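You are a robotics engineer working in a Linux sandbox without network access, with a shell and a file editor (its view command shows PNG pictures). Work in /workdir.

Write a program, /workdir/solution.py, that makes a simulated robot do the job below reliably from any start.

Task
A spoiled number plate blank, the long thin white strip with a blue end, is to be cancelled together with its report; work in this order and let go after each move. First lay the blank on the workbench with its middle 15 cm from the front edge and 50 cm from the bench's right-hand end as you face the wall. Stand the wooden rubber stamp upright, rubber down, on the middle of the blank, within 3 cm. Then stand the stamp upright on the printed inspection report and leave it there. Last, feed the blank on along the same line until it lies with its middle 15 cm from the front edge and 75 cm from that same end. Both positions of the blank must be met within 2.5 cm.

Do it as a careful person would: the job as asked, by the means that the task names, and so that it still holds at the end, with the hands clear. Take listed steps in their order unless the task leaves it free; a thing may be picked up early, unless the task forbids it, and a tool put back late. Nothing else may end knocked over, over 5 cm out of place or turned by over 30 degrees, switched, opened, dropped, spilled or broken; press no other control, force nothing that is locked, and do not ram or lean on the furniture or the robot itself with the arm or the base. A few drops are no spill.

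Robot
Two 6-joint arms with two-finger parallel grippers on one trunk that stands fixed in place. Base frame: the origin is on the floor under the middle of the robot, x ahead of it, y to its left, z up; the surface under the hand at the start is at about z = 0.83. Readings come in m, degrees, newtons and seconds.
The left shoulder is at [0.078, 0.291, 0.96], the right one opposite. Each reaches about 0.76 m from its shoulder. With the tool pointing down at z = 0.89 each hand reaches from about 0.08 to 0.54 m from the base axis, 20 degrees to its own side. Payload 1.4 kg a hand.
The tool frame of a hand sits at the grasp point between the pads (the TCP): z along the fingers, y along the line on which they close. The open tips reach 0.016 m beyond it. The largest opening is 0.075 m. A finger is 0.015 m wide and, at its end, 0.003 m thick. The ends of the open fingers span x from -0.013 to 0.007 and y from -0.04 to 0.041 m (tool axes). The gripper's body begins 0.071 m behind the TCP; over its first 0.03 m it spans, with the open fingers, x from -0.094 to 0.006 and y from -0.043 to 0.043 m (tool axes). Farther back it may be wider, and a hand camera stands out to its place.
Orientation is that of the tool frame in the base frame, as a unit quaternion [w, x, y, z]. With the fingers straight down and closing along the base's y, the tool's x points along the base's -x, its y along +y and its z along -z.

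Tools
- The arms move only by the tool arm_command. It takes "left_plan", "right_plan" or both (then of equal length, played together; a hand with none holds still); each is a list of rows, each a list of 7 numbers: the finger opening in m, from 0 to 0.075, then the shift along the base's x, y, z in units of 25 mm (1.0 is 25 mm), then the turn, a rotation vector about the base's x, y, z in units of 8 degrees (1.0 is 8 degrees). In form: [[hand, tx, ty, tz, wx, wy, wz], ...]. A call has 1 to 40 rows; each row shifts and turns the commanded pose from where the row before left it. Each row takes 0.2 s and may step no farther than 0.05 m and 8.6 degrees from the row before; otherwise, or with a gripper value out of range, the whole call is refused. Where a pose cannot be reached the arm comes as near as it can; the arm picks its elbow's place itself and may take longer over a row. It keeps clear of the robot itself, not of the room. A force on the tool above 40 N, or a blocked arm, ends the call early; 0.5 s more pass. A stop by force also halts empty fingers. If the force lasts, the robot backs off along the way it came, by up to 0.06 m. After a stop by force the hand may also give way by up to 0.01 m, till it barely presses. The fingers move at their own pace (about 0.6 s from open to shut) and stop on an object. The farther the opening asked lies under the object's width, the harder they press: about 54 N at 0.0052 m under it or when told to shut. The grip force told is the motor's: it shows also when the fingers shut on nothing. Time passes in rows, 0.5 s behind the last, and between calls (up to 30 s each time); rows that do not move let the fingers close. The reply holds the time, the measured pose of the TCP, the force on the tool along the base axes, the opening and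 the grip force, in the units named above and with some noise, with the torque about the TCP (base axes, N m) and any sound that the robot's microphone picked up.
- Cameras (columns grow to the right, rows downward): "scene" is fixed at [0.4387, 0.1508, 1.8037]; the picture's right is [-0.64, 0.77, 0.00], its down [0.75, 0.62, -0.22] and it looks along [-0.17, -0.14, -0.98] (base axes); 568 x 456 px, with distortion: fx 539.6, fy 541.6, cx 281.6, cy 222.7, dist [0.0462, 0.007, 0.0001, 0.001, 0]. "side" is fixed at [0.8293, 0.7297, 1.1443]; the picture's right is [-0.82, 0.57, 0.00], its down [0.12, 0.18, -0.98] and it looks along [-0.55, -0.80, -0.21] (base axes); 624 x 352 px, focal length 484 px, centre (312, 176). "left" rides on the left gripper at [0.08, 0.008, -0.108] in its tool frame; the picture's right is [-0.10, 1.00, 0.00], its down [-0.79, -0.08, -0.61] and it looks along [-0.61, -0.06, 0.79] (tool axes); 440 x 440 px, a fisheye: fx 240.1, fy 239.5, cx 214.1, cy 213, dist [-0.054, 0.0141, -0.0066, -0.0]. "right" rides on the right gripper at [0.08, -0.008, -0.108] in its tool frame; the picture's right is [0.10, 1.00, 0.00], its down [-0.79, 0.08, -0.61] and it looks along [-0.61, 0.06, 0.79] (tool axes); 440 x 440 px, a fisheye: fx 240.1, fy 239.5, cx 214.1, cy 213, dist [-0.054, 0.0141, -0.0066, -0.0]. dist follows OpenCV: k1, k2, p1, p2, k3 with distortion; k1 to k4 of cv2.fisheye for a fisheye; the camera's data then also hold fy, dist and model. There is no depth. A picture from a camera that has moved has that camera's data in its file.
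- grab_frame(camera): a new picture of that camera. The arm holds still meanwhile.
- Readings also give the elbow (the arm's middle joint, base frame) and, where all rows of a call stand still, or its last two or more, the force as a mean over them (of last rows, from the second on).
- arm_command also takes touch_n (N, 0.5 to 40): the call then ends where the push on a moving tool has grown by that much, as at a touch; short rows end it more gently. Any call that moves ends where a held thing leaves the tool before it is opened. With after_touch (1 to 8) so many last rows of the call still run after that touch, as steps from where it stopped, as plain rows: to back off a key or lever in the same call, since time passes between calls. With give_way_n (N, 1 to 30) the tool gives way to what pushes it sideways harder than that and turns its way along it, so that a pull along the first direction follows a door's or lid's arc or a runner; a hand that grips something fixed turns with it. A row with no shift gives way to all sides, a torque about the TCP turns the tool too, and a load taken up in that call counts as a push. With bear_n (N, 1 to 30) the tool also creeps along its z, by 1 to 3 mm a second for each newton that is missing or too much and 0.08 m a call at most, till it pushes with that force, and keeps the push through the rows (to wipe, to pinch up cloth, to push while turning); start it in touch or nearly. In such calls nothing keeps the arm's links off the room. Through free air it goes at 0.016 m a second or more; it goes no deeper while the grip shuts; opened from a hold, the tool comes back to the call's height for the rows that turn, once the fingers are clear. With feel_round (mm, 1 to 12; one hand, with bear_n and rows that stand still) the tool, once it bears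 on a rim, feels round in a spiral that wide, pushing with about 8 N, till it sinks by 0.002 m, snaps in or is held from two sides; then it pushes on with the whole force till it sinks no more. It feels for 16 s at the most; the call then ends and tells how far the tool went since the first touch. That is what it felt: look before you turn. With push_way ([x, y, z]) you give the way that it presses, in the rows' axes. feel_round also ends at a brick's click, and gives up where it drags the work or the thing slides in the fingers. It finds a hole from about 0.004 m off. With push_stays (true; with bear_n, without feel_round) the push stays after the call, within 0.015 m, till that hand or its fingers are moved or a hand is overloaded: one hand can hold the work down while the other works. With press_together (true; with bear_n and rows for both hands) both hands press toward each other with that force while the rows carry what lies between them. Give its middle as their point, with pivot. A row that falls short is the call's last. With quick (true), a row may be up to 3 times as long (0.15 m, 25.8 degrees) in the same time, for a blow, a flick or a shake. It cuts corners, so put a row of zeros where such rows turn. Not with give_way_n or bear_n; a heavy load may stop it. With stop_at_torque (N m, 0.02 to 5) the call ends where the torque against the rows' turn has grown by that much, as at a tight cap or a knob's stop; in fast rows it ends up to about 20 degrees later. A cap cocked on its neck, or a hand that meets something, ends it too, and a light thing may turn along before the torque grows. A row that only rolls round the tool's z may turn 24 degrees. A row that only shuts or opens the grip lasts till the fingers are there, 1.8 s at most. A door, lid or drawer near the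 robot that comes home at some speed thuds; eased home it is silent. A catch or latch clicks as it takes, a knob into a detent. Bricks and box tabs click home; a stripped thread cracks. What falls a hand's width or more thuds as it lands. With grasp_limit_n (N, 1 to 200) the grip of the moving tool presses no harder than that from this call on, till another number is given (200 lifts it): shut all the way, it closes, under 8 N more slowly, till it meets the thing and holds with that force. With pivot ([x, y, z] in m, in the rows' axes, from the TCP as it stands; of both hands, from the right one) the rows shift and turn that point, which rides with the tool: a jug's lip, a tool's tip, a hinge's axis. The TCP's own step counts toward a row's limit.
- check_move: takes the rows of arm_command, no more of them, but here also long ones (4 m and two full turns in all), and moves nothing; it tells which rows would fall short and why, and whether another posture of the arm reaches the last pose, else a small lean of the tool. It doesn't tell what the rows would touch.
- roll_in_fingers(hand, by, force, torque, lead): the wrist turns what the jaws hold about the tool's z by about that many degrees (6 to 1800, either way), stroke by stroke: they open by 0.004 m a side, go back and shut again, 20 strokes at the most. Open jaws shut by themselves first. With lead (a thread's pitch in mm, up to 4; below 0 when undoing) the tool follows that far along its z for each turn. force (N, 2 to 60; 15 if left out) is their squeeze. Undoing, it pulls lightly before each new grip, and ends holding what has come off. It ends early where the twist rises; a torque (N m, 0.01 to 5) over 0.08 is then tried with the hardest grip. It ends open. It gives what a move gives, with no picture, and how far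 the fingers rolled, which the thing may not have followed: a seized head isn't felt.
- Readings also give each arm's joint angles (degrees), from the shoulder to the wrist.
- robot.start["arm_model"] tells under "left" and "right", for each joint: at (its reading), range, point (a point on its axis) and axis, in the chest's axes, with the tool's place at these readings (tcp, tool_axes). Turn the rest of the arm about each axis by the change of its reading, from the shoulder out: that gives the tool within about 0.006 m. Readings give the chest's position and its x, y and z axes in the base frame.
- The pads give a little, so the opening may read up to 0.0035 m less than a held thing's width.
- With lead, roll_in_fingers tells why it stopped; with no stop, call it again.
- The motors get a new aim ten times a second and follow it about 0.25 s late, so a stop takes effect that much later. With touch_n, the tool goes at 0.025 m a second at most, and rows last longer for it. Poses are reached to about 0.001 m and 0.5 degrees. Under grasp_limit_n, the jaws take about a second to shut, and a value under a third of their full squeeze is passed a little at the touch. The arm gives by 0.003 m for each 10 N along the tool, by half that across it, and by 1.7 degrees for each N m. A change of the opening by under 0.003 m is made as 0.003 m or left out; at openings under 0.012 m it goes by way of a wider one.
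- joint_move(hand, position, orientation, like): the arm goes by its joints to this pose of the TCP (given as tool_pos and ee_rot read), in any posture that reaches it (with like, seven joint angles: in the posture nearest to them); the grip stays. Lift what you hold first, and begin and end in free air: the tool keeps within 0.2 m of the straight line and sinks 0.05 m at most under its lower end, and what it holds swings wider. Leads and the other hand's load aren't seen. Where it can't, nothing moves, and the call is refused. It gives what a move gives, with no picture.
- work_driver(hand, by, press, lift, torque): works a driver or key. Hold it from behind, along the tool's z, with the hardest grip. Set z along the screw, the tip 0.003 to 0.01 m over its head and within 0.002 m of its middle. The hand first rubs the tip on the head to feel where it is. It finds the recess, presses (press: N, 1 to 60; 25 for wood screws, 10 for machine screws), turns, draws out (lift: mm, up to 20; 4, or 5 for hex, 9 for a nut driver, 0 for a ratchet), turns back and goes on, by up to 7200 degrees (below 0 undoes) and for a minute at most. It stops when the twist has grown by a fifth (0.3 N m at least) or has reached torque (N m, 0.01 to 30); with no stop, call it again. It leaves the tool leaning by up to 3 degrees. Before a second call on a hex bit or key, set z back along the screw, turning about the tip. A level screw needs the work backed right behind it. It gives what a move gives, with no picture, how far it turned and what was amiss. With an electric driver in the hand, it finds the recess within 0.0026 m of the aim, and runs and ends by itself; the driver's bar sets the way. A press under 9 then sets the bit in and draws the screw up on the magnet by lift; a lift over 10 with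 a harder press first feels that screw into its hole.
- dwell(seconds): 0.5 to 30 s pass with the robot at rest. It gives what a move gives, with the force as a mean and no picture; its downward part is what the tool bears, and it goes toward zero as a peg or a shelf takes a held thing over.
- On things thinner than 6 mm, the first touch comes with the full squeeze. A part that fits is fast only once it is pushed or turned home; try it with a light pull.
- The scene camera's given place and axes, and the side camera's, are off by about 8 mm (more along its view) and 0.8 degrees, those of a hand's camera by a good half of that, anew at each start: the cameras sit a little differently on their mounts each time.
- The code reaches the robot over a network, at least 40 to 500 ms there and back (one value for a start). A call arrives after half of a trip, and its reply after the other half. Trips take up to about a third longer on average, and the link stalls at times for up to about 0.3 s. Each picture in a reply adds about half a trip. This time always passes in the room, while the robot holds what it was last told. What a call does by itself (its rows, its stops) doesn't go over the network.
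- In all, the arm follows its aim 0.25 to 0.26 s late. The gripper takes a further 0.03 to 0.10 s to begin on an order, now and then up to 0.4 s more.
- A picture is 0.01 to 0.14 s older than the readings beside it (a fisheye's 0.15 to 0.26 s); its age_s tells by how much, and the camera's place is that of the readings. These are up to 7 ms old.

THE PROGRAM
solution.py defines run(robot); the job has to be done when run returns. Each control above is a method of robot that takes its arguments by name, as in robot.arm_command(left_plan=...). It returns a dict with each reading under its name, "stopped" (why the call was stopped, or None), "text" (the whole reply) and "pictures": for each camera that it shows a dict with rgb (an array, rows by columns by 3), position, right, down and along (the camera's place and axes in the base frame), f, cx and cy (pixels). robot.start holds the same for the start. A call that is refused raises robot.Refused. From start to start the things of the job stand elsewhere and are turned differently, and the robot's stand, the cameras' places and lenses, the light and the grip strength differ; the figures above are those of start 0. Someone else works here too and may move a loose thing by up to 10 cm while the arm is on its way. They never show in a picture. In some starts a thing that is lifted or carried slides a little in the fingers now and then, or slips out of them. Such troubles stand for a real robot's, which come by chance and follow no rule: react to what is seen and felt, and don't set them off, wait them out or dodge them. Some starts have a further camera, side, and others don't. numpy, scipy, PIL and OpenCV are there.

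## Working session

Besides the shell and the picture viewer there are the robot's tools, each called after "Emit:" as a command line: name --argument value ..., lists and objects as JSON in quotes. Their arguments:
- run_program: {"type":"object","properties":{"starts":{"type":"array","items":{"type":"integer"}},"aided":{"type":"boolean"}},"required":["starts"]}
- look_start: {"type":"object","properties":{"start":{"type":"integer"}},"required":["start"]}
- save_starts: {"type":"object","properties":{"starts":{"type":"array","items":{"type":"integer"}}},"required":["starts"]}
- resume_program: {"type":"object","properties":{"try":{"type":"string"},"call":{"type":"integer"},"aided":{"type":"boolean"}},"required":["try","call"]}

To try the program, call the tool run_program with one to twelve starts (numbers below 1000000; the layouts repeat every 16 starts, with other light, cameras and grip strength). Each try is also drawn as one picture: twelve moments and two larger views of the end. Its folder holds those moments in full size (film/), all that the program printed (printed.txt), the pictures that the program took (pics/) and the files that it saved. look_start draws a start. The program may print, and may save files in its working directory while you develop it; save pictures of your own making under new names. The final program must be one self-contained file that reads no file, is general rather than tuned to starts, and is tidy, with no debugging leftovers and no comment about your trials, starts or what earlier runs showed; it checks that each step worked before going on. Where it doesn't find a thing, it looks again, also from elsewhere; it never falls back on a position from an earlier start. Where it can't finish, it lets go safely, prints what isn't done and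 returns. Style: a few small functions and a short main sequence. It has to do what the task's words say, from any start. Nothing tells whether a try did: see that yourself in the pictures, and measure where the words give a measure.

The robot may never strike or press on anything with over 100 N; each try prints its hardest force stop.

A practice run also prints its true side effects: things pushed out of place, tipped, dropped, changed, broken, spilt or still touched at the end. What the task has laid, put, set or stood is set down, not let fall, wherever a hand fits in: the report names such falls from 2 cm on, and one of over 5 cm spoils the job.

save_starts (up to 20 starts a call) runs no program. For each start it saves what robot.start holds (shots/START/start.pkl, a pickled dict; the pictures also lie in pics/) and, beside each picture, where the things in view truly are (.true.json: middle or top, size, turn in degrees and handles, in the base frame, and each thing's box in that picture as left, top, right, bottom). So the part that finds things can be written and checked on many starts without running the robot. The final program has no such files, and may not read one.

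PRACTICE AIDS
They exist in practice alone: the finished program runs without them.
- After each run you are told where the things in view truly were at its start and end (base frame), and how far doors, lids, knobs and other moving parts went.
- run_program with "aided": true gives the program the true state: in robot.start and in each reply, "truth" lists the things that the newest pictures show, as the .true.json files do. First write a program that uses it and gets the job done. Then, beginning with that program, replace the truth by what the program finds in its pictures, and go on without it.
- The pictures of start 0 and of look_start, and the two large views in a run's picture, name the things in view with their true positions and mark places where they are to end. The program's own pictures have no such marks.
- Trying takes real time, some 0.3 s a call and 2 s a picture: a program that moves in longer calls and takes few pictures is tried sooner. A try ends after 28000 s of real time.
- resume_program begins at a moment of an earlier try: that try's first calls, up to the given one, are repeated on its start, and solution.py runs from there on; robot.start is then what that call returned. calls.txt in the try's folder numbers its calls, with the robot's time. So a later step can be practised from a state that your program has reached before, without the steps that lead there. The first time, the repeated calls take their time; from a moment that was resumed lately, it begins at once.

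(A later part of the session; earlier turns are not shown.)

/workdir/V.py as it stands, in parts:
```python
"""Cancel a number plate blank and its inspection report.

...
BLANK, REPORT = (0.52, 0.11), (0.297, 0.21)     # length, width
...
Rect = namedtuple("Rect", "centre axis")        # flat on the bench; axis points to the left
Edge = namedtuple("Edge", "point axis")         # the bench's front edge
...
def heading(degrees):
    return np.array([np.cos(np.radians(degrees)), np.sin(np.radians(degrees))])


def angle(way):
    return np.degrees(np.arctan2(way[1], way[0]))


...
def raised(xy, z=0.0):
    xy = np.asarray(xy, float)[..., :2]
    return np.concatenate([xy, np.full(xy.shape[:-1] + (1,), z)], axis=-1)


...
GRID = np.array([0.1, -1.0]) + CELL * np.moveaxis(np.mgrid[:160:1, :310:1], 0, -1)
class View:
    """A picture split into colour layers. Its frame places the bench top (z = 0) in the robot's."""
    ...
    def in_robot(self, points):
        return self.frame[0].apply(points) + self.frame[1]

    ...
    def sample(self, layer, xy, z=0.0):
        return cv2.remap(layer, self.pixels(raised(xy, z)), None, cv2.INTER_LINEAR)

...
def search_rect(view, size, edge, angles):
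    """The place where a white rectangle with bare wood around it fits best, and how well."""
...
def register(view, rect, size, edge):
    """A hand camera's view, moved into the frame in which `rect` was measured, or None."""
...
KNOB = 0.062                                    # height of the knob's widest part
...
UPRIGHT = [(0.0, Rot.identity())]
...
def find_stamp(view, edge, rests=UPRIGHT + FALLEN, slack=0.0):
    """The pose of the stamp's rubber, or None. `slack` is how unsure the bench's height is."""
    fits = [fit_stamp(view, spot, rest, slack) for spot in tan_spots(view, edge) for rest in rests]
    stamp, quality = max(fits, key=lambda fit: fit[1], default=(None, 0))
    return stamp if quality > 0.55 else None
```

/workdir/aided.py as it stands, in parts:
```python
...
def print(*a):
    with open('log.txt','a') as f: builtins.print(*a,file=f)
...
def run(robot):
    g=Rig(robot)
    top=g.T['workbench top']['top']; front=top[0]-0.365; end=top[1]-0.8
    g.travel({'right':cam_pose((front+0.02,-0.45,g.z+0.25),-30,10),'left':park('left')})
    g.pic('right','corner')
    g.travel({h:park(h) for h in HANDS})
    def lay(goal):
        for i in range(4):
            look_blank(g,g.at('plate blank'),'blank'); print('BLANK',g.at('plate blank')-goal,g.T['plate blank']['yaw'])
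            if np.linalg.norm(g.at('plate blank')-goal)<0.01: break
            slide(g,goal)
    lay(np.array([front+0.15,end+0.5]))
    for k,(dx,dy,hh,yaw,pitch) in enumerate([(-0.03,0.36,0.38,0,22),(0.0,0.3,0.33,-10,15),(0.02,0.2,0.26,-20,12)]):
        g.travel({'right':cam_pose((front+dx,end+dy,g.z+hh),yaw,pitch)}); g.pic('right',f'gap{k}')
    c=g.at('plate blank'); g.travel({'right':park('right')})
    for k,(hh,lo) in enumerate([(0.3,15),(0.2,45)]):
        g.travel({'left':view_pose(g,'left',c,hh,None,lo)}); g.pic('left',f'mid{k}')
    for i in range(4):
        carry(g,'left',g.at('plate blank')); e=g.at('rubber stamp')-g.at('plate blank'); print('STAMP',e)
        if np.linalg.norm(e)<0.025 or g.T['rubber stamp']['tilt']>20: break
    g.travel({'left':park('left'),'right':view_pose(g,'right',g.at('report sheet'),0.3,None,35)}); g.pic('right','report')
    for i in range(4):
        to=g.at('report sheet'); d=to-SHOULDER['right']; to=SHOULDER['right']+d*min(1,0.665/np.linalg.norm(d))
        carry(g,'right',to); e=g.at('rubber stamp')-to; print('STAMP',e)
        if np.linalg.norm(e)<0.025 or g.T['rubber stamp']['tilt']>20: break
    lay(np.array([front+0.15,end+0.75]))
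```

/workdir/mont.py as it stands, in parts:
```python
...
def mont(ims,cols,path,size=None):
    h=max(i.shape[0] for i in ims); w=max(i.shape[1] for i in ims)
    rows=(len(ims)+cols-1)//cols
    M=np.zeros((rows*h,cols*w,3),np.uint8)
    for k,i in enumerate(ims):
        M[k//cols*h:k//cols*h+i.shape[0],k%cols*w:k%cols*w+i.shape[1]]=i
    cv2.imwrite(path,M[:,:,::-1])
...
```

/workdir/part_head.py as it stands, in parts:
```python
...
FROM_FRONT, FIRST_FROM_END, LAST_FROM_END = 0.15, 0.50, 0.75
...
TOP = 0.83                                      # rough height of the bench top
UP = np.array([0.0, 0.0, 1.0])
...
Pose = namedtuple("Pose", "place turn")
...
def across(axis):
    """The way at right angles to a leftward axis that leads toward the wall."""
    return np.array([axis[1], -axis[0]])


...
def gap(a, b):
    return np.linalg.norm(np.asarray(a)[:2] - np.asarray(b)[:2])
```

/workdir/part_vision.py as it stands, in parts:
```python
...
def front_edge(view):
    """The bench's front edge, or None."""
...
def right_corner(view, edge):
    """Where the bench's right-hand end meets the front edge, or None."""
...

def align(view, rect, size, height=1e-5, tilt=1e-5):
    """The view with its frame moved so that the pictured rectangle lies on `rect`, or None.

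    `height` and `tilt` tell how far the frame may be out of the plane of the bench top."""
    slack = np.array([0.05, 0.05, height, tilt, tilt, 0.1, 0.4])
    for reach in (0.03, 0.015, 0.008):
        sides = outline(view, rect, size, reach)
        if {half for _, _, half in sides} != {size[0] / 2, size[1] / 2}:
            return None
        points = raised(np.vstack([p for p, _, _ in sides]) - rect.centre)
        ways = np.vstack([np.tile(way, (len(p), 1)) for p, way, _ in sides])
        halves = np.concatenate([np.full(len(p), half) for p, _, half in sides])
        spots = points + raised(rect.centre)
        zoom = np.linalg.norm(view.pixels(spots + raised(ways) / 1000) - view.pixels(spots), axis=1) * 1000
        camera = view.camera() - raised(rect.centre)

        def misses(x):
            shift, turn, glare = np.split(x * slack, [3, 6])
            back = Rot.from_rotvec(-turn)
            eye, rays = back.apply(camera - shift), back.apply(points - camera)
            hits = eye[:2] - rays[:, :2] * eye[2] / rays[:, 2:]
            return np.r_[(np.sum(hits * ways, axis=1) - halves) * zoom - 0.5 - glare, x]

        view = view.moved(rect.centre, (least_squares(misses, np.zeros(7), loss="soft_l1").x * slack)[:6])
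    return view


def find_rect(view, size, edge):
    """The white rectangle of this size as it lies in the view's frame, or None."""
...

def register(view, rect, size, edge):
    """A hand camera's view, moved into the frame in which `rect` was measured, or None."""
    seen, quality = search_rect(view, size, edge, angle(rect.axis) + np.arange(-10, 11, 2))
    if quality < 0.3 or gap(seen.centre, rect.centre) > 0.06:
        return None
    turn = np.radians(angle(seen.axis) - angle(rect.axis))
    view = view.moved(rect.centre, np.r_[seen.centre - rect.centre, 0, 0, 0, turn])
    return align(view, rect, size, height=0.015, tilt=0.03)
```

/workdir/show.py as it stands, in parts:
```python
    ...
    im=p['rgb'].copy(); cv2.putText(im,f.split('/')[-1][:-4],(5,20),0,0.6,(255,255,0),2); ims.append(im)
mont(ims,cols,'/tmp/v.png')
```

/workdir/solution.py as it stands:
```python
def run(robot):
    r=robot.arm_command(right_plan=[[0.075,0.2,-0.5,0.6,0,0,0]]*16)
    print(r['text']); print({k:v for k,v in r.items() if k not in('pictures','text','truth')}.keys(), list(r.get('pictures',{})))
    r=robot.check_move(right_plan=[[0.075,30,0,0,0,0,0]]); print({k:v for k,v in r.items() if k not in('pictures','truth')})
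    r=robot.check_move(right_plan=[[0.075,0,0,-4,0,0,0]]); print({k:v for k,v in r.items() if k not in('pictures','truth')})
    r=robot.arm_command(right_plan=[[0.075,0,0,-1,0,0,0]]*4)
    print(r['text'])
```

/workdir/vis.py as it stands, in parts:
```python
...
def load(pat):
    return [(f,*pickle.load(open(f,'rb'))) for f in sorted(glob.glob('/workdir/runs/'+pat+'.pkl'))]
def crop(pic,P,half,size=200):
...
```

```bash
cd /workdir && cat > /tmp/f.py <<'E'
import sys,json,pickle,glob,time; sys.path.insert(0,'/workdir')
from vis import load
from V import *
np.set_printoptions(suppress=True,precision=3,linewidth=200)
rng=np.random.default_rng(0)
for pat in sys.argv[1:]:
  rows=[]
  for f,p,T,g in load(f'00[56]*/p*_{pat}'):
    top=T['workbench top']['top']; off=rng.uniform(-.02,.02,2); e=Edge(np.array([top[0]-0.365,0])+off,heading(90)); v=View(p)
    if pat=='report': size=REPORT; r=Rect(np.array(T['report sheet']['centre'][:2])+off,heading(89)); spot=r.centre
    else:
        size=BLANK; r=Rect(np.array(T['plate blank']['centre'][:2])+off,heading(T['plate blank']['yaw']+180)); spot=r.centre+(0.17*r.axis*(1 if 'left' in f else -1) if pat=='hover' else 0)
    seen,q=search_rect(v,size,e,angle(r.axis)+np.arange(-10,11,2))
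    w=register(v,r,size,e)
    rows.append(f"{f[23:].replace('.pkl','')} q{q:.2f} {((seen.centre-r.centre+off)*1000).round().astype(int)} "+('NONE' if w is None else str(((w.in_robot(raised(spot))-raised(spot-off,0.83))*1000).round().astype(int))))
  for i in range(0,len(rows),2): print(' | '.join(x.ljust(62) for x in rows[i:i+2]))
E
python3 /tmp/f.py hover > /tmp/ea.txt & python3 /tmp/f.py mid0 mid1 report gap0 > /tmp/eb.txt; wait; head -60 /tmp/ea.txt; cat /tmp/eb.txt
```

```text
0/p06_left_hover q0.90 [-2  0] [-11   4   0]                   | 0/p07_right_hover q0.82 [4 0] [-5 -1  0]                      
0/p21_left_hover q0.89 [13  3] [-3  6  6]                      | 0/p22_right_hover q0.84 [ 7 -3] [ 2 -5 -4]                    
0/p24_left_hover q0.83 [5 0] [-8  2  2]                        | 0/p25_right_hover q0.88 [5 0] [-2 -1 -2]                      
1/p06_left_hover q0.95 [4 6] [-1  5  1]                        | 1/p07_right_hover q0.84 [10 -6] [ 6 -4 -1]                    
1/p21_left_hover q0.92 [12  4] [-1  4  3]                      | 1/p22_right_hover q0.91 [12 -8] [ 7 -4 -3]                    
1/p24_left_hover q0.81 [5 8] [-3  8  2]                        | 1/p25_right_hover q0.97 [11  2] [ 6  0 -1]                    
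2/p06_left_hover q0.85 [ -9 -44] [-1 -8  6]                    | 2/p07_right_hover q0.75 [-3 -2] [ 3 -3  1]                    
2/p21_left_hover q0.77 [ -3 -15] [ -2 -12  10]                 | 2/p22_right_hover q0.85 [ 3 -9] [ 4 -6 -1]                    
2/p24_left_hover q0.83 [-2 -1] [ 1 -4  5]                      | 2/p25_right_hover q0.88 [-2  5] [5 2 1]                       
3/p06_left_hover q0.88 [  0 -38] [-2 -3  2]                    | 3/p07_right_hover q0.84 [12 -2] [ 5  0 -2]                    
3/p21_left_hover q0.89 [ 4 -3] [-2 -3  4]                      | 3/p22_right_hover q0.97 [10 -3] [ 5 -3 -3]                    
4/p06_left_hover q0.75 [ 19 -19] [ 12 -18   2]                 | 4/p07_right_hover q0.75 [ 1 -7] [10 -6 -7]                    
4/p09_left_hover q0.63 [ 11 -28] [ 10 -30   9]                 | 4/p10_right_hover q0.67 [-1 -4] [ 8 -5 -6]                    
4/p24_left_hover q0.62 [ 15 -30] [ 11 -30  10]                 | 4/p25_right_hover q0.82 [3 0] [10 -1 -8]                      
4/p27_left_hover q0.77 [ 22 -13] [ 15 -10  -1]                 | 4/p28_right_hover q0.89 [-2 -1] [ 9 -1 -7]                    
5/p06_left_hover q0.76 [ 8 -5] [-2 -6  1]                      | 5/p07_right_hover q0.80 [20  1] [7 5 5]                       
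5/p09_left_hover q0.75 [ 8 -3] [-6 -4  1]                      | 5/p10_right_hover q0.71 [ 14 -69] NONE                        
5/p24_left_hover q0.78 [ 7 -8] [-7 -4  0]                      | 5/p25_right_hover q0.87 [13 -2] [ 5 -3  3]                    
5/p27_left_hover q0.80 [14  0] [-1 -5  3]                      | 5/p28_right_hover q0.82 [14  6] [4 8 5]                       
7/p06_left_hover q0.66 [14 -6] [-6 -5 14]                      | 7/p07_right_hover q0.76 [ 8 -6] [-5 -6  5]                    
7/p21_left_hover q0.59 [22 -3] [-10  -8  17]                   | 7/p22_right_hover q0.87 [ 4 -3] [-6 -3  5]                    
7/p24_left_hover q0.76 [8 2] [-3 -1 10]                        | 7/p25_right_hover q0.95 [ 8 -4] [-5 -5  6]                    
8/p06_left_hover q0.90 [ 9 26] [11  4  5]                      | 8/p07_right_hover q0.82 [-3  2] [-9  4  4]                    
8/p09_left_hover q0.82 [  8 -15] [  8 -10   6]                 | 8/p10_right_hover q0.70 [  2 -39] NONE                        
8/p24_left_hover q0.80 [  9 -12] [10 -9  6]                    | 8/p25_right_hover q0.81 [3 0] [-5  2  2]                      
8/p27_left_hover q0.81 [ 5 17] [9 1 6]                         | 8/p28_right_hover q0.86 [-1  5] [-8  1  2]                    
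10/p02_left_hover q0.62 [ 19 -16] [ 10 -15   6]                | 10/p03_right_hover q0.60 [-11 -10] [ 0 -5  1]                 
10/p24_left_hover q0.73 [ 24 -17] [ 11 -15   6]                | 10/p25_right_hover q0.82 [-12  -5] [-6 -5  5]                 
10/p27_left_hover q0.81 [19  5] [14  0  6]                     | 10/p28_right_hover q0.88 [-11  -1] [-6 -2  4]                 
11/p02_left_hover q0.88 [ 1 -5] [ 2 -5  5]                     | 11/p03_right_hover q0.74 [7 1] [17  3 -3]                     
11/p05_left_hover q0.84 [ 2 -8] [ 1 -7  7]                     | 11/p06_right_hover q0.70 [  8 -20] [18 -8 -1]                 
11/p27_left_hover q0.85 [ 0 -5] [ 0 -7  7]                     | 11/p28_right_hover q0.78 [  6 -17] [17 -7 -2]                 
11/p30_left_hover q0.85 [ 2 -2] [ 2 -3  6]                     | 11/p31_right_hover q0.89 [ 8 16] [12 14 -1]                   
12/p02_left_hover q0.96 [-5  1] [0 2 1]                        | 12/p03_right_hover q0.80 [-11  -5] [-9 -2  4]                 
12/p24_left_hover q0.95 [-5  0] [2 2 3]                        | 12/p25_right_hover q0.85 [-11   0] [-9 -1  1]                 
13/p02_left_hover q0.94 [-4 -3] [ 1  0 -2]                     | 13/p03_right_hover q0.81 [14  9] [ 4 11  2]                   
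13/p24_left_hover q0.91 [1 0] [1 0 0]                          | 13/p25_right_hover q0.85 [13  0] [6 1 0]                      
14/p02_left_hover q0.82 [ 12 -53] NONE                         | 14/p03_right_hover q0.71 [ -6 -11] [-6 -7  4]                 
14/p24_left_hover q0.82 [11 -4] [ 3 -4  4]                     | 14/p25_right_hover q0.78 [ -1 -10] [-3 -7  4]                 
14/p27_left_hover q0.88 [3 0] [2 2 0]                          | 14/p28_right_hover q0.88 [ 3 -6] [-2 -9  5]                   
15/p02_left_hover q0.96 [-6  2] [ 5  1 -1]                     | 15/p03_right_hover q0.73 [18 -4] [2 3 9]                      
15/p05_left_hover q0.88 [ -4 -15] [8 2 3]                      | 15/p06_right_hover q0.68 [ 14 -27] [ 1 -1  7]                 
15/p08_left_hover q0.89 [ 1 -5] [8 1 2]                        | 15/p09_right_hover q0.67 [ 13 -35] [ 1 -1  8]                 
15/p30_left_hover q0.93 [-5  2] [4 2 2]                        | 15/p31_right_hover q0.73 [ 19 -10] [ 2 -5  7]                 
15/p33_left_hover q0.81 [-9  7] [2 3 0]                        | 15/p34_right_hover q0.65 [21  7] [0 7 9]                      
15/p36_left_hover q0.79 [-9  5] [1 3 2]                        | 15/p37_right_hover q0.65 [21  5] [-1  7  9]                   
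15/p39_left_hover q0.76 [-9  6] [0 3 2]                        | 15/p40_right_hover q0.64 [15  6] [ 0  7 10]                   
9/p02_left_hover q0.89 [ -2 -11] [-3 -2 -3]                    | 9/p03_right_hover q0.80 [16 19] [-5 17  4]                    
9/p05_left_hover q0.84 [-3 -5] [-8 -5  0]                      | 9/p06_right_hover q0.80 [21  7] [3 8 2]                       
10/p08_left_mid0 q0.67 [ 30 -23] [ 14 -25  27]                 | 11/p11_left_mid0 q0.81 [ 12 -53] [  2 -13  14]                
12/p08_left_mid0 q0.90 [-5 12] [-5  3 -4]                      | 13/p08_left_mid0 q0.90 [1 0] [-1  0 -2]                       
14/p08_left_mid0 q0.82 [11 -4] [ 5 -6  8]                      | 15/p14_left_mid0 q0.93 [  7 -10] [ 1 -6  4]                   
9/p11_left_mid0 q0.86 [-13 -42] [-14 -12   5]                 
10/p09_left_mid1 q0.53 [ 36 -23] [  9 -21  32]                 | 11/p12_left_mid1 q0.70 [ 18 -77] NONE                         
12/p09_left_mid1 q0.88 [-5  6] [ 1  4 -5]                      | 13/p09_left_mid1 q0.89 [  1 -12] [ 3 -2  0]                   
14/p09_left_mid1 q0.78 [ 17 -70] NONE                          | 15/p15_left_mid1 q0.90 [  7 -10] [ 4 -5  3]                   
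9/p12_left_mid1 q0.85 [  5 -78] NONE                          
0/p14_right_report q0.95 [2 8] [0 4 0]                         | 1/p14_right_report q0.94 [12 -6] [  6 -10   3]                
2/p14_right_report q0.84 [16  8] [5 5 9]                       | 3/p14_right_report q0.85 [20  6] [11  1  7]                   
4/p17_right_report q0.91 [-10  -4] [  5  -2 -12]               | 5/p17_right_report q0.54 [30  2] [11  7 22]                   
7/p14_right_report q0.95 [-12 -16] [-10 -14  -4]               | 8/p17_right_report q0.95 [-12  14] [-10   8   0]              
10/p16_right_report q0.83 [2 6] [-8  1  9]                     | 11/p19_right_report q0.54 [38 14] [25 16 27]                  
12/p16_right_report q0.94 [-22   0] [-17   1  -7]              | 13/p16_right_report q0.59 [26  6] [10  8 19]                  
14/p16_right_report q0.98 [ -6 -10] [-4 -8  0]                 | 15/p22_right_report q0.53 [30  8] [28  6  5]                  
10/p05_right_gap0 q0.96 [-12  -5] [-13  -4   5]                | 11/p08_right_gap0 q0.92 [ 24 -17] [ 25 -12   0]               
12/p05_right_gap0 q0.97 [-23   0] [-21   1   0]                | 13/p05_right_gap0 q0.88 [25  6] [20  2 10]                    
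14/p05_right_gap0 q0.97 [-7 -4] [-10  -8   2]                  | 15/p11_right_gap0 q0.78 [25 -4] [14 -2 18]                    
9/p08_right_gap0 q0.84 [29 12] [20 11 14]                     
```

```bash
cd /workdir && cat > /tmp/g.py <<'E'
import sys; sys.path.insert(0,'/workdir')
from vis import load; from mont import mont
from V import *
ims=[];tops=[]
for pat in ['006_start11/p11*','006_start9/p12*','005_start5/p10*','006_start14/p02*']:
    f,p,T,g=load(pat)[0]; v=View(p); ims.append(p['rgb'])
    t=v.sample(v.sheet,GRID); t=np.repeat(((t+1)*127).astype(np.uint8)[...,None],3,2)[::-1,::-1]; tops.append(cv2.resize(t,(440,227)))
mont(ims+tops,4,'/tmp/v.png')
E
python3 /tmp/g.py
```

```text
(no output)
```

View /tmp/v.png

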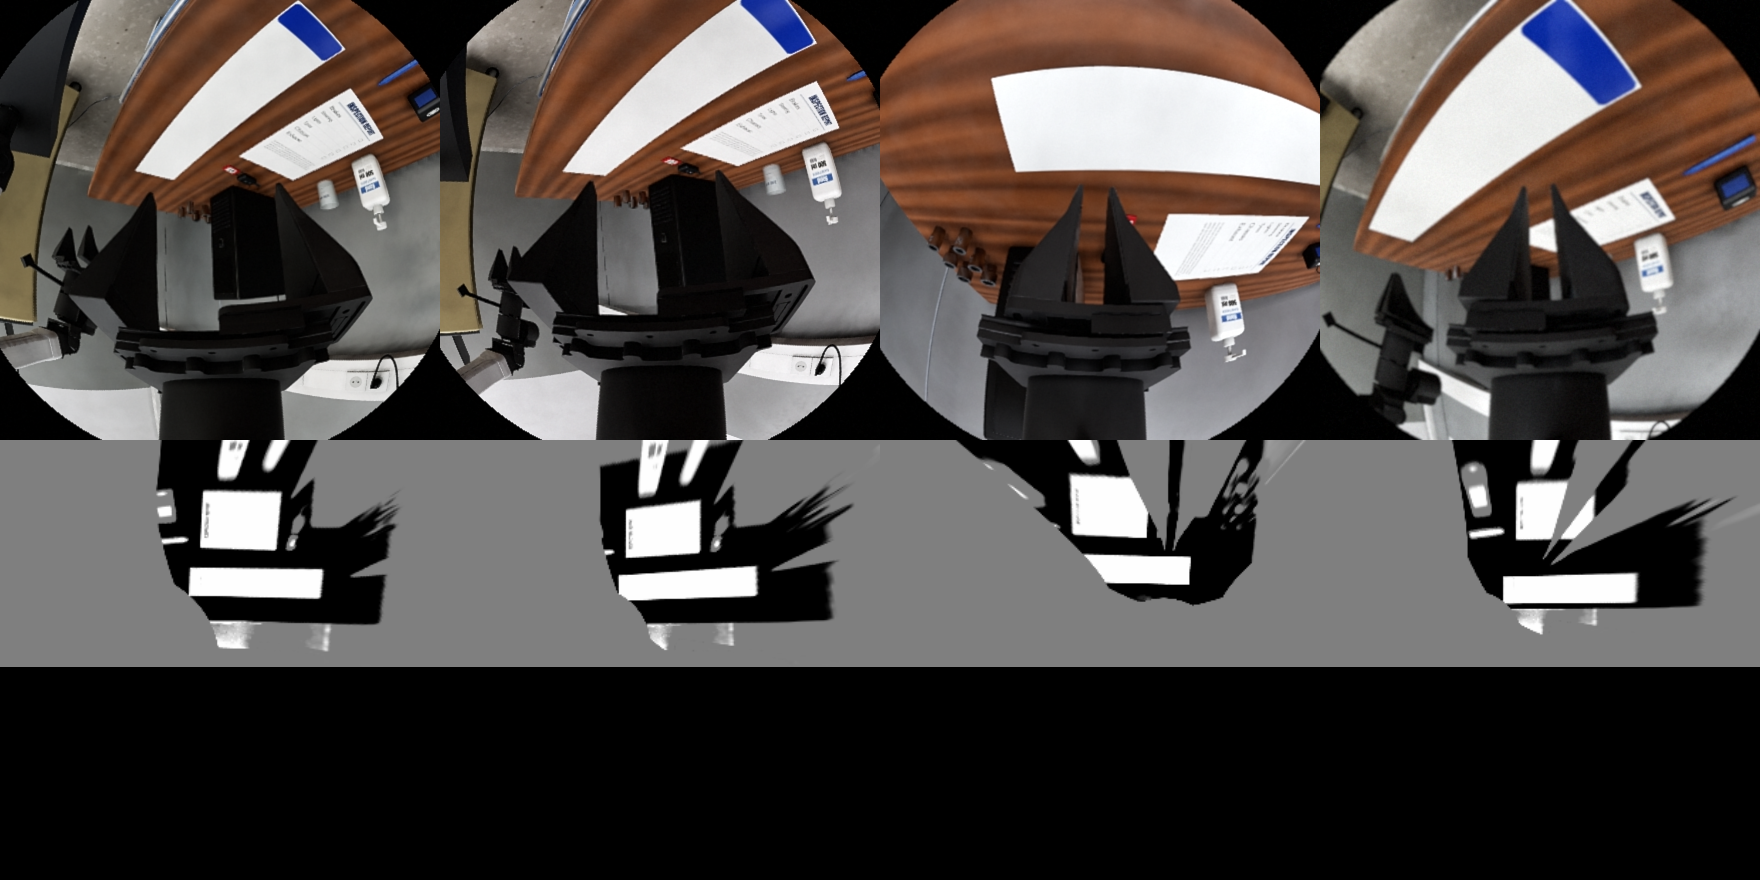

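```bash
cd /workdir && python3 - <<'E'
s=open('part_vision.py').read()
a=s.index('def register')
s=s[:a]+'''def register(view, rect, size):
    """A hand camera's view, moved into the frame in which `rect` was measured, or None."""
    return align(view, rect, size, height=0.015, tilt=0.03, reaches=(0.08, 0.05, 0.02, 0.008))
'''
s=s.replace("def align(view, rect, size, height=1e-5, tilt=1e-5):","def align(view, rect, size, height=1e-5, tilt=1e-5, reaches=(0.03, 0.015, 0.008)):").replace("for reach in (0.03, 0.015, 0.008):","for reach in reaches:")
open('part_vision.py','w').write(s)
E
cat part_head.py part_vision.py part_stamp.py > V.py
cat > /tmp/f.py <<'E'
import sys,json,pickle,glob,time; sys.path.insert(0,'/workdir')
from vis import load
from V import *
np.set_printoptions(suppress=True,precision=3,linewidth=200)
rng=np.random.default_rng(0)
for pat in sys.argv[1:]:
  stats={0.03:[],0.06:[],0.11:[]}
  for f,p,T,g in load(f'00[56]*/p*_{pat}'):
    v=View(p)
    def go(off):
        if pat=='report': size=REPORT; r=Rect(np.array(T['report sheet']['centre'][:2])+off,heading(89)); spot=r.centre
        else:
            size=BLANK; r=Rect(np.array(T['plate blank']['centre'][:2])+off,heading(T['plate blank']['yaw']+180)); spot=r.centre+(0.17*r.axis*(1 if 'left' in f else -1) if pat=='hover' else 0)
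        w=register(v,r,size)
        return None if w is None else (w.in_robot(raised(spot))-raised(spot-off,0.83))*1000
    ref=go(np.zeros(2))
    if ref is None: print(f,'NONE'); continue
    if pat!='hover' or np.abs(ref).max()>20: print(f[14:],ref.round())
    for d in stats:
        for k in range(4):
            o=d*heading(rng.uniform(0,360)); e=go(o); stats[d].append(np.nan if e is None else np.linalg.norm(e-ref))
            if e is not None and np.linalg.norm(e-ref)>10: print('   bad',f[14:],(o*1000).round(),(e-ref).round())
  for d,x in stats.items():
    x=np.array(x); print(pat,d,len(x),'none',np.isnan(x).sum(),'>3mm',(x>3).sum(),'>10',(x>10).sum())
E
python3 /tmp/f.py hover > /tmp/ea.txt & python3 /tmp/f.py mid0 mid1 report gap0 > /tmp/eb.txt; wait; tail -40 /tmp/ea.txt; cat /tmp/eb.txt
```

```text
005_start4/p09_left_hover.pkl [ 10. -30.   9.]
   bad 005_start4/p10_right_hover.pkl [110.  -2.] [  76. -230.   87.]
005_start4/p24_left_hover.pkl [ 11. -30.  11.]
   bad 005_start4/p25_right_hover.pkl [109.  17.] [  93. -193.   74.]
   bad 006_start10/p25_right_hover.pkl [107. -26.] [189. -54.  10.]
   bad 006_start12/p24_left_hover.pkl [75. 80.] [-100.  -63.  202.]
   bad 006_start12/p24_left_hover.pkl [78. 78.] [-99. -63. 202.]
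   bad 006_start12/p25_right_hover.pkl [109.  11.] [174. -45.   0.]
   bad 006_start15/p33_left_hover.pkl [100. -45.] [ 320.  -49. -116.]
   bad 006_start15/p33_left_hover.pkl [ 99. -47.] [ 328.  -70. -122.]
   bad 006_start15/p36_left_hover.pkl [104. -35.] [ 302.   -2. -105.]
hover 0.03 392 none 1 >3mm 7 >10 0
hover 0.06 392 none 5 >3mm 7 >10 0
hover 0.11 392 none 321 >3mm 12 >10 9
006_start10/p08_left_mid0.pkl [ 14. -26.  26.]
006_start11/p11_left_mid0.pkl [  2. -13.  13.]
006_start12/p08_left_mid0.pkl [-5.  4. -5.]
006_start13/p08_left_mid0.pkl [-1. -0. -2.]
006_start14/p08_left_mid0.pkl [ 5. -6.  9.]
006_start15/p14_left_mid0.pkl [ 1. -7.  4.]
006_start9/p11_left_mid0.pkl [-14. -13.   5.]
mid0 0.03 28 none 0 >3mm 0 >10 0
mid0 0.06 28 none 1 >3mm 0 >10 0
mid0 0.11 28 none 19 >3mm 0 >10 0
006_start10/p09_left_mid1.pkl [  9. -21.  32.]
006_start11/p12_left_mid1.pkl [ 2. -9. 14.]
006_start12/p09_left_mid1.pkl [ 1.  3. -6.]
006_start13/p09_left_mid1.pkl [ 3. -3. -0.]
006_start14/p09_left_mid1.pkl [ 4. -6. 10.]
006_start15/p15_left_mid1.pkl [ 3. -5.  3.]
   bad 006_start15/p15_left_mid1.pkl [97. 52.] [ 24.   3. -23.]
006_start9/p12_left_mid1.pkl [ -5. -10.   6.]
mid1 0.03 28 none 0 >3mm 0 >10 0
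mid1 0.06 28 none 2 >3mm 0 >10 0
mid1 0.11 28 none 21 >3mm 1 >10 1
005_start0/p14_right_report.pkl [-0.  4.  0.]
005_start1/p14_right_report.pkl [  5. -10.   3.]
   bad 005_start1/p14_right_report.pkl [-102.  -41.] [-199.   12.   45.]
   bad 005_start1/p14_right_report.pkl [-97. -52.] [-195.   11.   25.]
005_start2/p14_right_report.pkl [5. 5. 9.]
005_start3/p14_right_report.pkl [11.  1.  7.]
   bad 005_start3/p14_right_report.pkl [-87.  67.] [-193.  -26.   49.]
005_start4/p17_right_report.pkl [  5.  -2. -12.]
005_start5/p17_right_report.pkl [11.  7. 22.]
   bad 005_start5/p17_right_report.pkl [-110.    8.] [-195.   12.   36.]
005_start7/p14_right_report.pkl [-10. -13.  -4.]
005_start8/p17_right_report.pkl [-10.   8.  -0.]
006_start10/p16_right_report.pkl [-8.  1.  9.]
006_start11/p19_right_report.pkl [26. 16. 27.]
006_start12/p16_right_report.pkl [-17.   1.  -7.]
006_start13/p16_right_report.pkl [10.  8. 19.]
006_start14/p16_right_report.pkl [-4. -8. -1.]
006_start15/p22_right_report.pkl [ 4.  9. 32.]
report 0.03 56 none 0 >3mm 0 >10 0
report 0.06 56 none 2 >3mm 0 >10 0
report 0.11 56 none 32 >3mm 4 >10 4
006_start10/p05_right_gap0.pkl [-13.  -4.   4.]
   bad 006_start10/p05_right_gap0.pkl [98. 49.] [184. -25.   4.]
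006_start11/p08_right_gap0.pkl [ 25. -12.   1.]
006_start12/p05_right_gap0.pkl [-21.   1.  -1.]
   bad 006_start12/p05_right_gap0.pkl [109. -17.] [165. -48.  20.]
006_start13/p05_right_gap0.pkl [21.  2. 10.]
006_start14/p05_right_gap0.pkl [-10.  -7.   3.]
006_start15/p11_right_gap0.pkl [15. -2. 18.]
006_start9/p08_right_gap0.pkl [19. 11. 14.]
gap0 0.03 28 none 0 >3mm 0 >10 0
gap0 0.06 28 none 1 >3mm 0 >10 0
gap0 0.11 28 none 14 >3mm 2 >10 2
```

```bash
cd /workdir && python3 - <<'E'
s=open('part_vision.py').read()
a=s.index('def register')
s=s[:a]+'''def register(view, rect, size):
    """A hand camera's view, moved into the frame in which `rect` was measured, or None if it has gone."""
    fitted = align(view, rect, size, height=0.015, tilt=0.03, reaches=(0.08, 0.05, 0.02, 0.008))
    if fitted is None or np.linalg.norm(fitted.in_robot(raised(rect.centre)) - raised(rect.centre, TOP)) > 0.07:
        return None
    return fitted
'''
open('part_vision.py','w').write(s)
E
cat > part_motion.py <<'E'


# ---------------------------------------------------------------- arms

HANDS = {"left": 1, "right": -1}                # the side that each hand is on
OPEN, NARROW = 0.075, 0.015
LENS, TIP, WRIST = np.array([[0.08, 0, -0.108], [0.005, 0, 0.016], [-0.045, 0, -0.24]])     # tool axes
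CLEAR = TOP + 0.14                              # the hands travel this high, or higher
STEEPEST = 58                                   # leaning more, the camera would meet the bench


class Unfinished(Exception):
    """A step of the job could not be done."""


def shoulder(hand):
    return np.array([0.06, 0.3 * HANDS[hand], 0.96])


def pointing(yaw, lean):
    """Fingers down, then swung forward by `lean` degrees in the direction `yaw`."""
    return Rot.from_euler("ZYZ", [yaw, 180 - lean, 0], degrees=True)


def reaching(hand, place, lean):
    return Pose(place, pointing(angle(place - shoulder(hand)), lean))


def easy(hand, pose):
    """Whether the elbow stays well bent in this pose."""
    wrist = pose.place + pose.turn.apply(WRIST) - shoulder(hand)
    return np.hypot(np.linalg.norm(wrist[:2]) - 0.02, wrist[2]) < 0.475


def least_lean(hand, places, lowest):
    leans = range(lowest, STEEPEST)
    return next((a for a in leans if all(easy(hand, reaching(hand, p, a)) for p in places)), STEEPEST)


def shifted(pose, shift):
    return Pose(pose.place + shift, pose.turn)


def backed_off(pose):
    return shifted(pose, 0.03 * UP - pose.turn.apply([0, 0, 0.06]))


def lens_at(place, yaw, lean):
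    turn = pointing(yaw, lean)
    return Pose(place - turn.apply(LENS), turn)


def parked(hand, ahead=0.27, aside=0.48, yaw=30):
    return Pose(np.array([ahead, aside * HANDS[hand], 1.03]), pointing(yaw * HANDS[hand], 25))


class Rig:
    """The robot, with the pose and the opening that each hand was last told to take."""

    def __init__(self, robot):
        self.robot, self.reply, self.scene_frame = robot, robot.start, None
        self.aim = {hand: self.pose(hand) for hand in HANDS}
        self.opening = dict.fromkeys(HANDS, OPEN)

    def pose(self, hand):
        turn = Rot.from_quat(np.roll(self.reply[hand + "_ee_rot"], -1))
        return Pose(np.array(self.reply[hand + "_tool_pos"]), turn)

    def view(self, camera):
        picture = self.robot.grab_frame(camera=camera)["pictures"][camera]
        return View(picture, self.scene_frame if camera == "scene" else None)

    def row(self, hand, start, stop, count=1):
        shift, turn = stop.place - start.place, (stop.turn * start.turn.inv()).as_rotvec(degrees=True)
        return [self.opening[hand], *(shift / count / 0.025).tolist(), *(turn / count / 8).tolist()]

    def can_reach(self, hand, poses):
        rows = [self.row(hand, a, b) for a, b in zip([self.aim[hand], *poses], poses)]
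        return "fall short" not in self.robot.check_move(**{hand + "_plan": rows})["text"]

    def move(self, goals, step=0.03):
        """Take the hands straight to their goals, by `step` a row. Tells whether they got through."""
        whole = [self.row(hand, self.aim[hand], goal) for hand, goal in goals.items()]
        count = max(max(np.linalg.norm(r[1:4]) * 0.025 / step, np.linalg.norm(r[4:]) * 8 / 7) for r in whole)
        count = min(int(count) + 1, 40)
        self.reply = self.robot.arm_command(**{
            hand + "_plan": [self.row(hand, self.aim[hand], goal, count)] * count for hand, goal in goals.items()})
        through = not self.reply["stopped"] and "out of reach" not in self.reply["text"]
        self.aim.update(goals if through else {hand: self.pose(hand) for hand in goals})
        return through

    def travel(self, goals):
        """Go up, across and down to the goals, clear of the things on the bench."""
        def high(pose):
            return Pose(raised(pose.place, max(pose.place[2], CLEAR)), pose.turn)

        low = {hand: high(self.aim[hand]) for hand in goals if self.aim[hand].place[2] < CLEAR - 0.02}
        if low:
            self.move(low)
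        if not self.move({hand: high(goal) for hand, goal in goals.items()}, 0.04):
            if not all([self.move({hand: high(goal)}, 0.04) for hand, goal in goals.items()]):
                return False
        low = {hand: goal for hand, goal in goals.items() if goal.place[2] < CLEAR}
        return not low or self.move(low)

    def settle(self, hand, goal, step=0.01):
        """Move, then make up for the friction that leaves the arm a little short."""
        aim = goal
        for _ in range(5):
            if not self.move({hand: aim}, step):
                return False
            miss = goal.place - self.pose(hand).place
            if np.linalg.norm(miss) < 0.003:
                break
            aim = shifted(aim, 0.8 * miss)
        return True

    def lower(self, hands, lag):
        """Go down until the bench holds each hand back from its aim by `lag`."""
        for _ in range(12):
            missing = {hand: lag - (self.pose(hand).place - self.aim[hand].place)[2] for hand in hands}
            goals = {hand: shifted(self.aim[hand], -rest * UP) for hand, rest in missing.items() if rest > 0.002}
            if not goals:
                return True
            if not self.move(goals, 0.005):
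                break
        return False

    def grip(self, hand, opening):
        """Open or shut the fingers, and tell how far apart they end."""
        self.opening[hand] = opening
        self.reply = self.robot.arm_command(**{hand + "_plan": [[opening] + [0] * 6]}, grasp_limit_n=35)
        return self.reply[hand + "_grip_width"]

    def release(self, hand):
        """Open the fingers and draw them back."""
        self.grip(hand, OPEN)
        self.move({hand: backed_off(Pose(self.pose(hand).place, self.aim[hand].turn))}, 0.02)

    def park(self, *where):
        goals = {hand: parked(hand, *where) for hand in HANDS}
        if any(np.linalg.norm(goal.place - self.aim[hand].place) > 0.001 for hand, goal in goals.items()):
            self.travel(goals)


def other(hand):
    return "left" if hand == "right" else "right"


# ---------------------------------------------------------------- looking

def look_at(rig, hand, xy, height):
    """A hand camera's view of a place on the bench, with the other hand out of the way."""
    yaw = angle(xy - shoulder(hand)[:2])
    poses = [lens_at(raised(xy - heading(yaw) * height * np.tan(np.radians(lean + 12)), TOP + height), yaw, lean)
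             for lean in range(15, 50, 2)]
    rig.travel({hand: next((pose for pose in poses if easy(hand, pose)), poses[-1]),
                other(hand): parked(other(hand))})
    return rig.view(hand)


def search(rig, name, finder):
    """Look for a thing with the fixed camera, the arms parked in two ways, then with the hands."""
    def views():
        for where in ((), (0.15, 0.56, 65)):
            rig.park(*where)
            yield rig.view("scene")
        for ahead, aside in ((0.45, 0.1), (0.6, 0.1), (0.5, 0.4)):
            for hand, side in HANDS.items():
                yield look_at(rig, hand, np.array([ahead, aside * side]), 0.3)

    for view in views():
        found = finder(view)
        if found is not None:
            return found
    raise Unfinished(f"the {name} is nowhere to be seen")


def locate(rig, edge, size):
    return search(rig, "blank" if size == BLANK else "report", lambda view: find_rect(view, size, edge))


def measure_front(rig):
    """The bench's front edge, after the blank's known length has set the fixed camera's scale."""
    edge = search(rig, "bench's front edge", front_edge)
    rig.park()
    view = rig.view("scene")
    blank = find_rect(view, BLANK, edge)
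    scaled = blank and align(view, blank, BLANK, height=0.015)
    if scaled:
        rig.scene_frame = scaled.frame
        edge = front_edge(scaled) or edge
    return edge


def measure_end(rig, edge):
    """The front edge, now given from the bench's right-hand end, as measured from the blank."""
    for aside, height, yaw, lean in ((0.34, 0.35, 0, 25), (0.4, 0.32, -10, 18), (0.48, 0.26, -25, 12)):
        blank = locate(rig, edge, BLANK)
        above = edge.point + edge.axis * (-aside - edge.point[1])
        rig.travel({"right": lens_at(raised(above - [0.03, 0], TOP + height), yaw, lean), "left": parked("left")})
        view = register(rig.view("right"), blank, BLANK)
        corner = view and right_corner(view, edge)
        if corner is not None:
            return Edge(corner, edge.axis)
    raise Unfinished("the bench's right-hand end is nowhere to be seen")


# ---------------------------------------------------------------- sliding the blank

SPREAD = 0.17                                   # the fingertips press this far from the blank's middle
PRESS = 0.018                                   # and are aimed this far under where they rest


def touch_blank(rig, blank, goal):
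    """Set the fingertips of both hands on the blank. False if it isn't where it was seen."""
    spots, touches = {}, {}
    for hand, side in HANDS.items():
        ends = [raised(rect.centre + side * SPREAD * rect.axis, TOP + 0.02) for rect in (blank, goal)]
        turn = reaching(hand, np.mean(ends, axis=0), least_lean(hand, ends, 15)).turn
        spots[hand], touches[hand] = raised(ends[0]), Pose(ends[0] - turn.apply(TIP), turn)
        rig.opening[hand] = NARROW
    if not rig.travel({hand: shifted(pose, 0.07 * UP) for hand, pose in touches.items()}):
        return False
    for hand in HANDS:
        view = register(rig.view(hand), blank, BLANK)
        if view is None:
            return False
        touches[hand] = shifted(touches[hand], raised(view.in_robot(spots[hand]) - spots[hand]))
    return rig.move(touches) and rig.lower(HANDS, PRESS)


def drag_blank(rig, blank, goal):
    """Move the pressing fingertips as the blank has to move to its goal."""
    def tip(hand):
        return rig.pose(hand).place + rig.pose(hand).turn.apply(TIP)

    way = goal.centre - blank.centre
    way += 0.005 * way / np.linalg.norm(way)    # the fingers bend before the blank follows
    ends = {hand: tip(hand) + raised(way + side * SPREAD * (goal.axis - blank.axis)) for hand, side in HANDS.items()}
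    for _ in range(12):
        rest = {hand: raised(ends[hand] - tip(hand)) for hand in HANDS}
        most = max(map(np.linalg.norm, rest.values()))
        if most < 0.006 and np.linalg.norm(sum(rest.values())) < 0.006:
            break
        share = min(1, 0.08 / most) if most > 0.03 else 0.8
        goals = {hand: Pose(raised(aim.place + share * rest[hand], rig.pose(hand).place[2] - PRESS), aim.turn)
                 for hand, aim in rig.aim.items()}
        if not rig.move(goals, 0.012):
            break


def lift_off(rig):
    for rise, step in ((0.006, 0.008), (0.04, 0.015)):
        rig.move({hand: Pose(rig.pose(hand).place + rise * UP, rig.aim[hand].turn) for hand in HANDS}, step)


def lay_blank(rig, edge, from_end, within=0.008):
    """Slide the blank until its middle is seen at its place along the bench."""
    goal = Rect(edge.point + from_end * edge.axis + FROM_FRONT * across(edge.axis), edge.axis)
    for attempt in range(7):
        blank = locate(rig, edge, BLANK)
        if gap(blank.centre, goal.centre) < within + 0.002 * attempt and gap(blank.axis, goal.axis) < 0.1:
            return
        if touch_blank(rig, blank, goal):
            drag_blank(rig, blank, goal)
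        lift_off(rig)
    raise Unfinished("the blank did not come to its place")


# ---------------------------------------------------------------- moving the stamp

LIFT = 0.02                                     # carried low, so that a slip does no harm


def carry_path(hand, knob, target, lean):
    """The hand's poses from over the knob toward the target, as far as it reaches with this lean."""
    corner = np.r_[target[0], knob[1] - 0.03, knob[2]] if knob[0] > target[0] + 0.03 and knob[1] > target[1] + 0.1 else knob
    for share in np.linspace(1, 0, 51):
        end = corner + share * (target - corner)
        if easy(hand, reaching(hand, end, lean)):
            break
    return [reaching(hand, place + LIFT * UP, lean) for place in (knob, corner, end)]


def choose_lean(rig, hand, knob, target):
    for lean in range(least_lean(hand, [knob, target], 35), 10, -10):
        grasp = reaching(hand, knob, lean)
        if rig.can_reach(hand, [backed_off(grasp), grasp, *carry_path(hand, knob, target, lean)]):
            return lean
    return None


def carry_stamp(rig, edge, hand, stamp, target):
    """Take the stamp by its knob and stand it at the target, or as near as this hand gets."""
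    stamp = find_stamp(look_at(rig, hand, stamp.place[:2], 0.24), edge, UPRIGHT, slack=0.005)
    if stamp is None:
        return
    knob = raised(stamp.place, TOP + KNOB)
    lean = choose_lean(rig, hand, knob, raised(target, knob[2]))
    if lean is None or not rig.travel({hand: backed_off(reaching(hand, knob, lean))}):
        return
    stamp = find_stamp(rig.view(hand), edge, UPRIGHT, slack=0.012)
    if stamp is None or gap(stamp.place, knob) > 0.03:
        return
    knob = stamp.place + (TOP + KNOB) * UP
    if rig.settle(hand, reaching(hand, knob, lean)) and 0.02 < rig.grip(hand, 0.0) < 0.04:
        over, corner, end = carry_path(hand, knob, raised(target, knob[2]), lean)
        if rig.settle(hand, over) and rig.move({hand: corner}, 0.015) and rig.settle(hand, end, 0.015):
            rig.move({hand: shifted(rig.aim[hand], -LIFT * UP)}, 0.005)
        if rig.reply[hand + "_grip_width"] > 0.01:
            rig.lower([hand], 0.015)
    rig.release(hand)


def stand_stamp(rig, edge, size, within):
    """Move the stamp until it is seen upright near the middle of the blank or the report."""
    for attempt in range(7):
        rect = locate(rig, edge, size)
        stamp = search(rig, "stamp", lambda view: find_stamp(view, edge))
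        if stamp.turn.apply(UP)[2] < 0.9:
            raise Unfinished("the stamp has fallen over")
        if gap(stamp.place, rect.centre) < within:
            return
        hand = "left" if stamp.place[1] > 0 else "right"
        view = register(look_at(rig, hand, rect.centre, 0.3), rect, size)
        if view:
            carry_stamp(rig, edge, hand, stamp, view.in_robot(raised(rect.centre)))
    raise Unfinished("the stamp did not come to its place")


# ---------------------------------------------------------------- the job

def run(robot):
    rig = Rig(robot)
    to_do = ["lay the blank at its first place", "stamp the blank", "stamp the report", "feed the blank on"]
    try:
        edge = measure_end(rig, measure_front(rig))
        lay_blank(rig, edge, FIRST_FROM_END, within=0.04)
        edge = measure_end(rig, edge)           # closer to the end, the blank gives a better measure
        lay_blank(rig, edge, FIRST_FROM_END)
        to_do.pop(0)
        stand_stamp(rig, edge, BLANK, within=0.02)
        to_do.pop(0)
        stand_stamp(rig, edge, REPORT, within=0.06)
        to_do.pop(0)
        lay_blank(rig, edge, LAST_FROM_END)
        print("Done.")
    except (Unfinished, robot.Refused) as reason:
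        print(f"Stopped because {reason}. Not done: {', '.join(to_do)}.")
    rig.park()
E
cat > dev_tail.py <<'E'


# ---- development logging
import pickle, builtins, time
np.set_printoptions(suppress=True, precision=4, linewidth=200)
_T = {}; _n = [0]
def _log(*a):
    with open('log.txt', 'a') as f: builtins.print(*a, file=f)
def _truth(rep):
    for t in rep.get('truth') or []:
        o = _T.get(t['name'])
        if o and 'centre' in t and t['name'] not in ('socket', 'spanner') and (np.linalg.norm(np.subtract(t['centre'], o['centre'])) > 0.005 or abs(t.get('tilt', 0) - o.get('tilt', 0)) > 3):
            _log('      TRUE', t['name'], t['centre'], t.get('yaw'), t.get('tilt'))
        _T[t['name']] = t
def _short(x):
    if isinstance(x, Pose): return f"Pose({x.place},{x.turn.as_euler('ZYX', degrees=True).round()})"
    if isinstance(x, (Rect, Edge)): return f"{type(x).__name__}({x[0]},{angle(x[1]):.1f})"
    if isinstance(x, View): return 'View'
    if isinstance(x, Rig) or callable(x): return ''
    return str(x)
class _Robot:
    def __init__(s, r): s.r = r; s.start = r.start; s.Refused = r.Refused; _truth(r.start)
    def __getattr__(s, name):
        def call(**k):
            rep = getattr(s.r, name)(**k); _truth(rep)
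            if name == 'grab_frame':
                pickle.dump((rep['pictures'][k['camera']], dict(_T), {}), open(f"p{_n[0]:02d}_{k['camera']}.pkl", 'wb')); _log('  PIC', _n[0], k['camera']); _n[0] += 1
            if name == 'check_move': _log('  check', rep['text'][:200])
            for line in rep.get('text', '').splitlines():
                if name != 'check_move' and any(w in line for w in ('reach', 'short', 'sound', 'clear')): _log('  !!', line[:200])
            return rep
        return call
_move = Rig.move
def _m(s, goals, step=0.03):
    ok = _move(s, goals, step)
    for h, g in goals.items():
        _log('   ', h[0], s.reply['clock'], g.place, 'err', ((s.pose(h).place - g.place) * 1000).round(0), round(np.degrees((s.pose(h).turn * g.turn.inv()).magnitude()), 1), 'F', s.reply[h + '_wrist_force'], 'w', s.reply[h + '_grip_width'], s.reply['stopped'] or ('' if ok else 'SHORT'))
    return ok
Rig.move = _m
def _wrap(name):
    f = globals()[name]
    def g(*a, **k):
        r = f(*a, **k)
        extra = ''
        if name == 'register' and r: extra = ((r.in_robot(raised(a[1].centre)) - raised(a[1].centre, TOP)) * 1000).round()
        if name == 'locate': extra = _T.get('plate blank' if a[2] == BLANK else 'report sheet', {}).get('centre', '')
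        if name == 'find_stamp': extra = _T.get('rubber stamp', {}).get('centre', '')
        if name in ('lay_blank', 'stand_stamp') and _T:
            top = _T['workbench top']['top']; b = np.array(_T['plate blank']['centre'][:2])
            extra = f"RESULT blank from front/end {(b - [top[0] - 0.365, top[1] - 0.8]).round(3)} stamp-blank {(_T['rubber stamp']['centre'][:2] - b).round(3)} stamp-report {np.subtract(_T['rubber stamp']['centre'], _T['report sheet']['centre'])[:2].round(3)}"
        _log(name, '->', _short(r), extra)
        return r
    globals()[name] = g
for _name in ('measure_front', 'measure_end', 'locate', 'register', 'find_stamp', 'choose_lean', 'touch_blank', 'drag_blank', 'lay_blank', 'stand_stamp', 'carry_stamp'):
    _wrap(_name)
_run = run
def run(robot):
    _run(_Robot(robot))
E
cat > build.sh <<'E'
#!/bin/sh
cd /workdir
cat part_head.py part_vision.py part_stamp.py part_motion.py > V.py
if [ "$1" = dev ]; then cat V.py dev_tail.py > solution.py; else cp V.py solution.py; fi
python3 -c "import solution" && wc -l V.py
E
chmod +x build.sh; ./build.sh dev
```

```text
672 V.py
```

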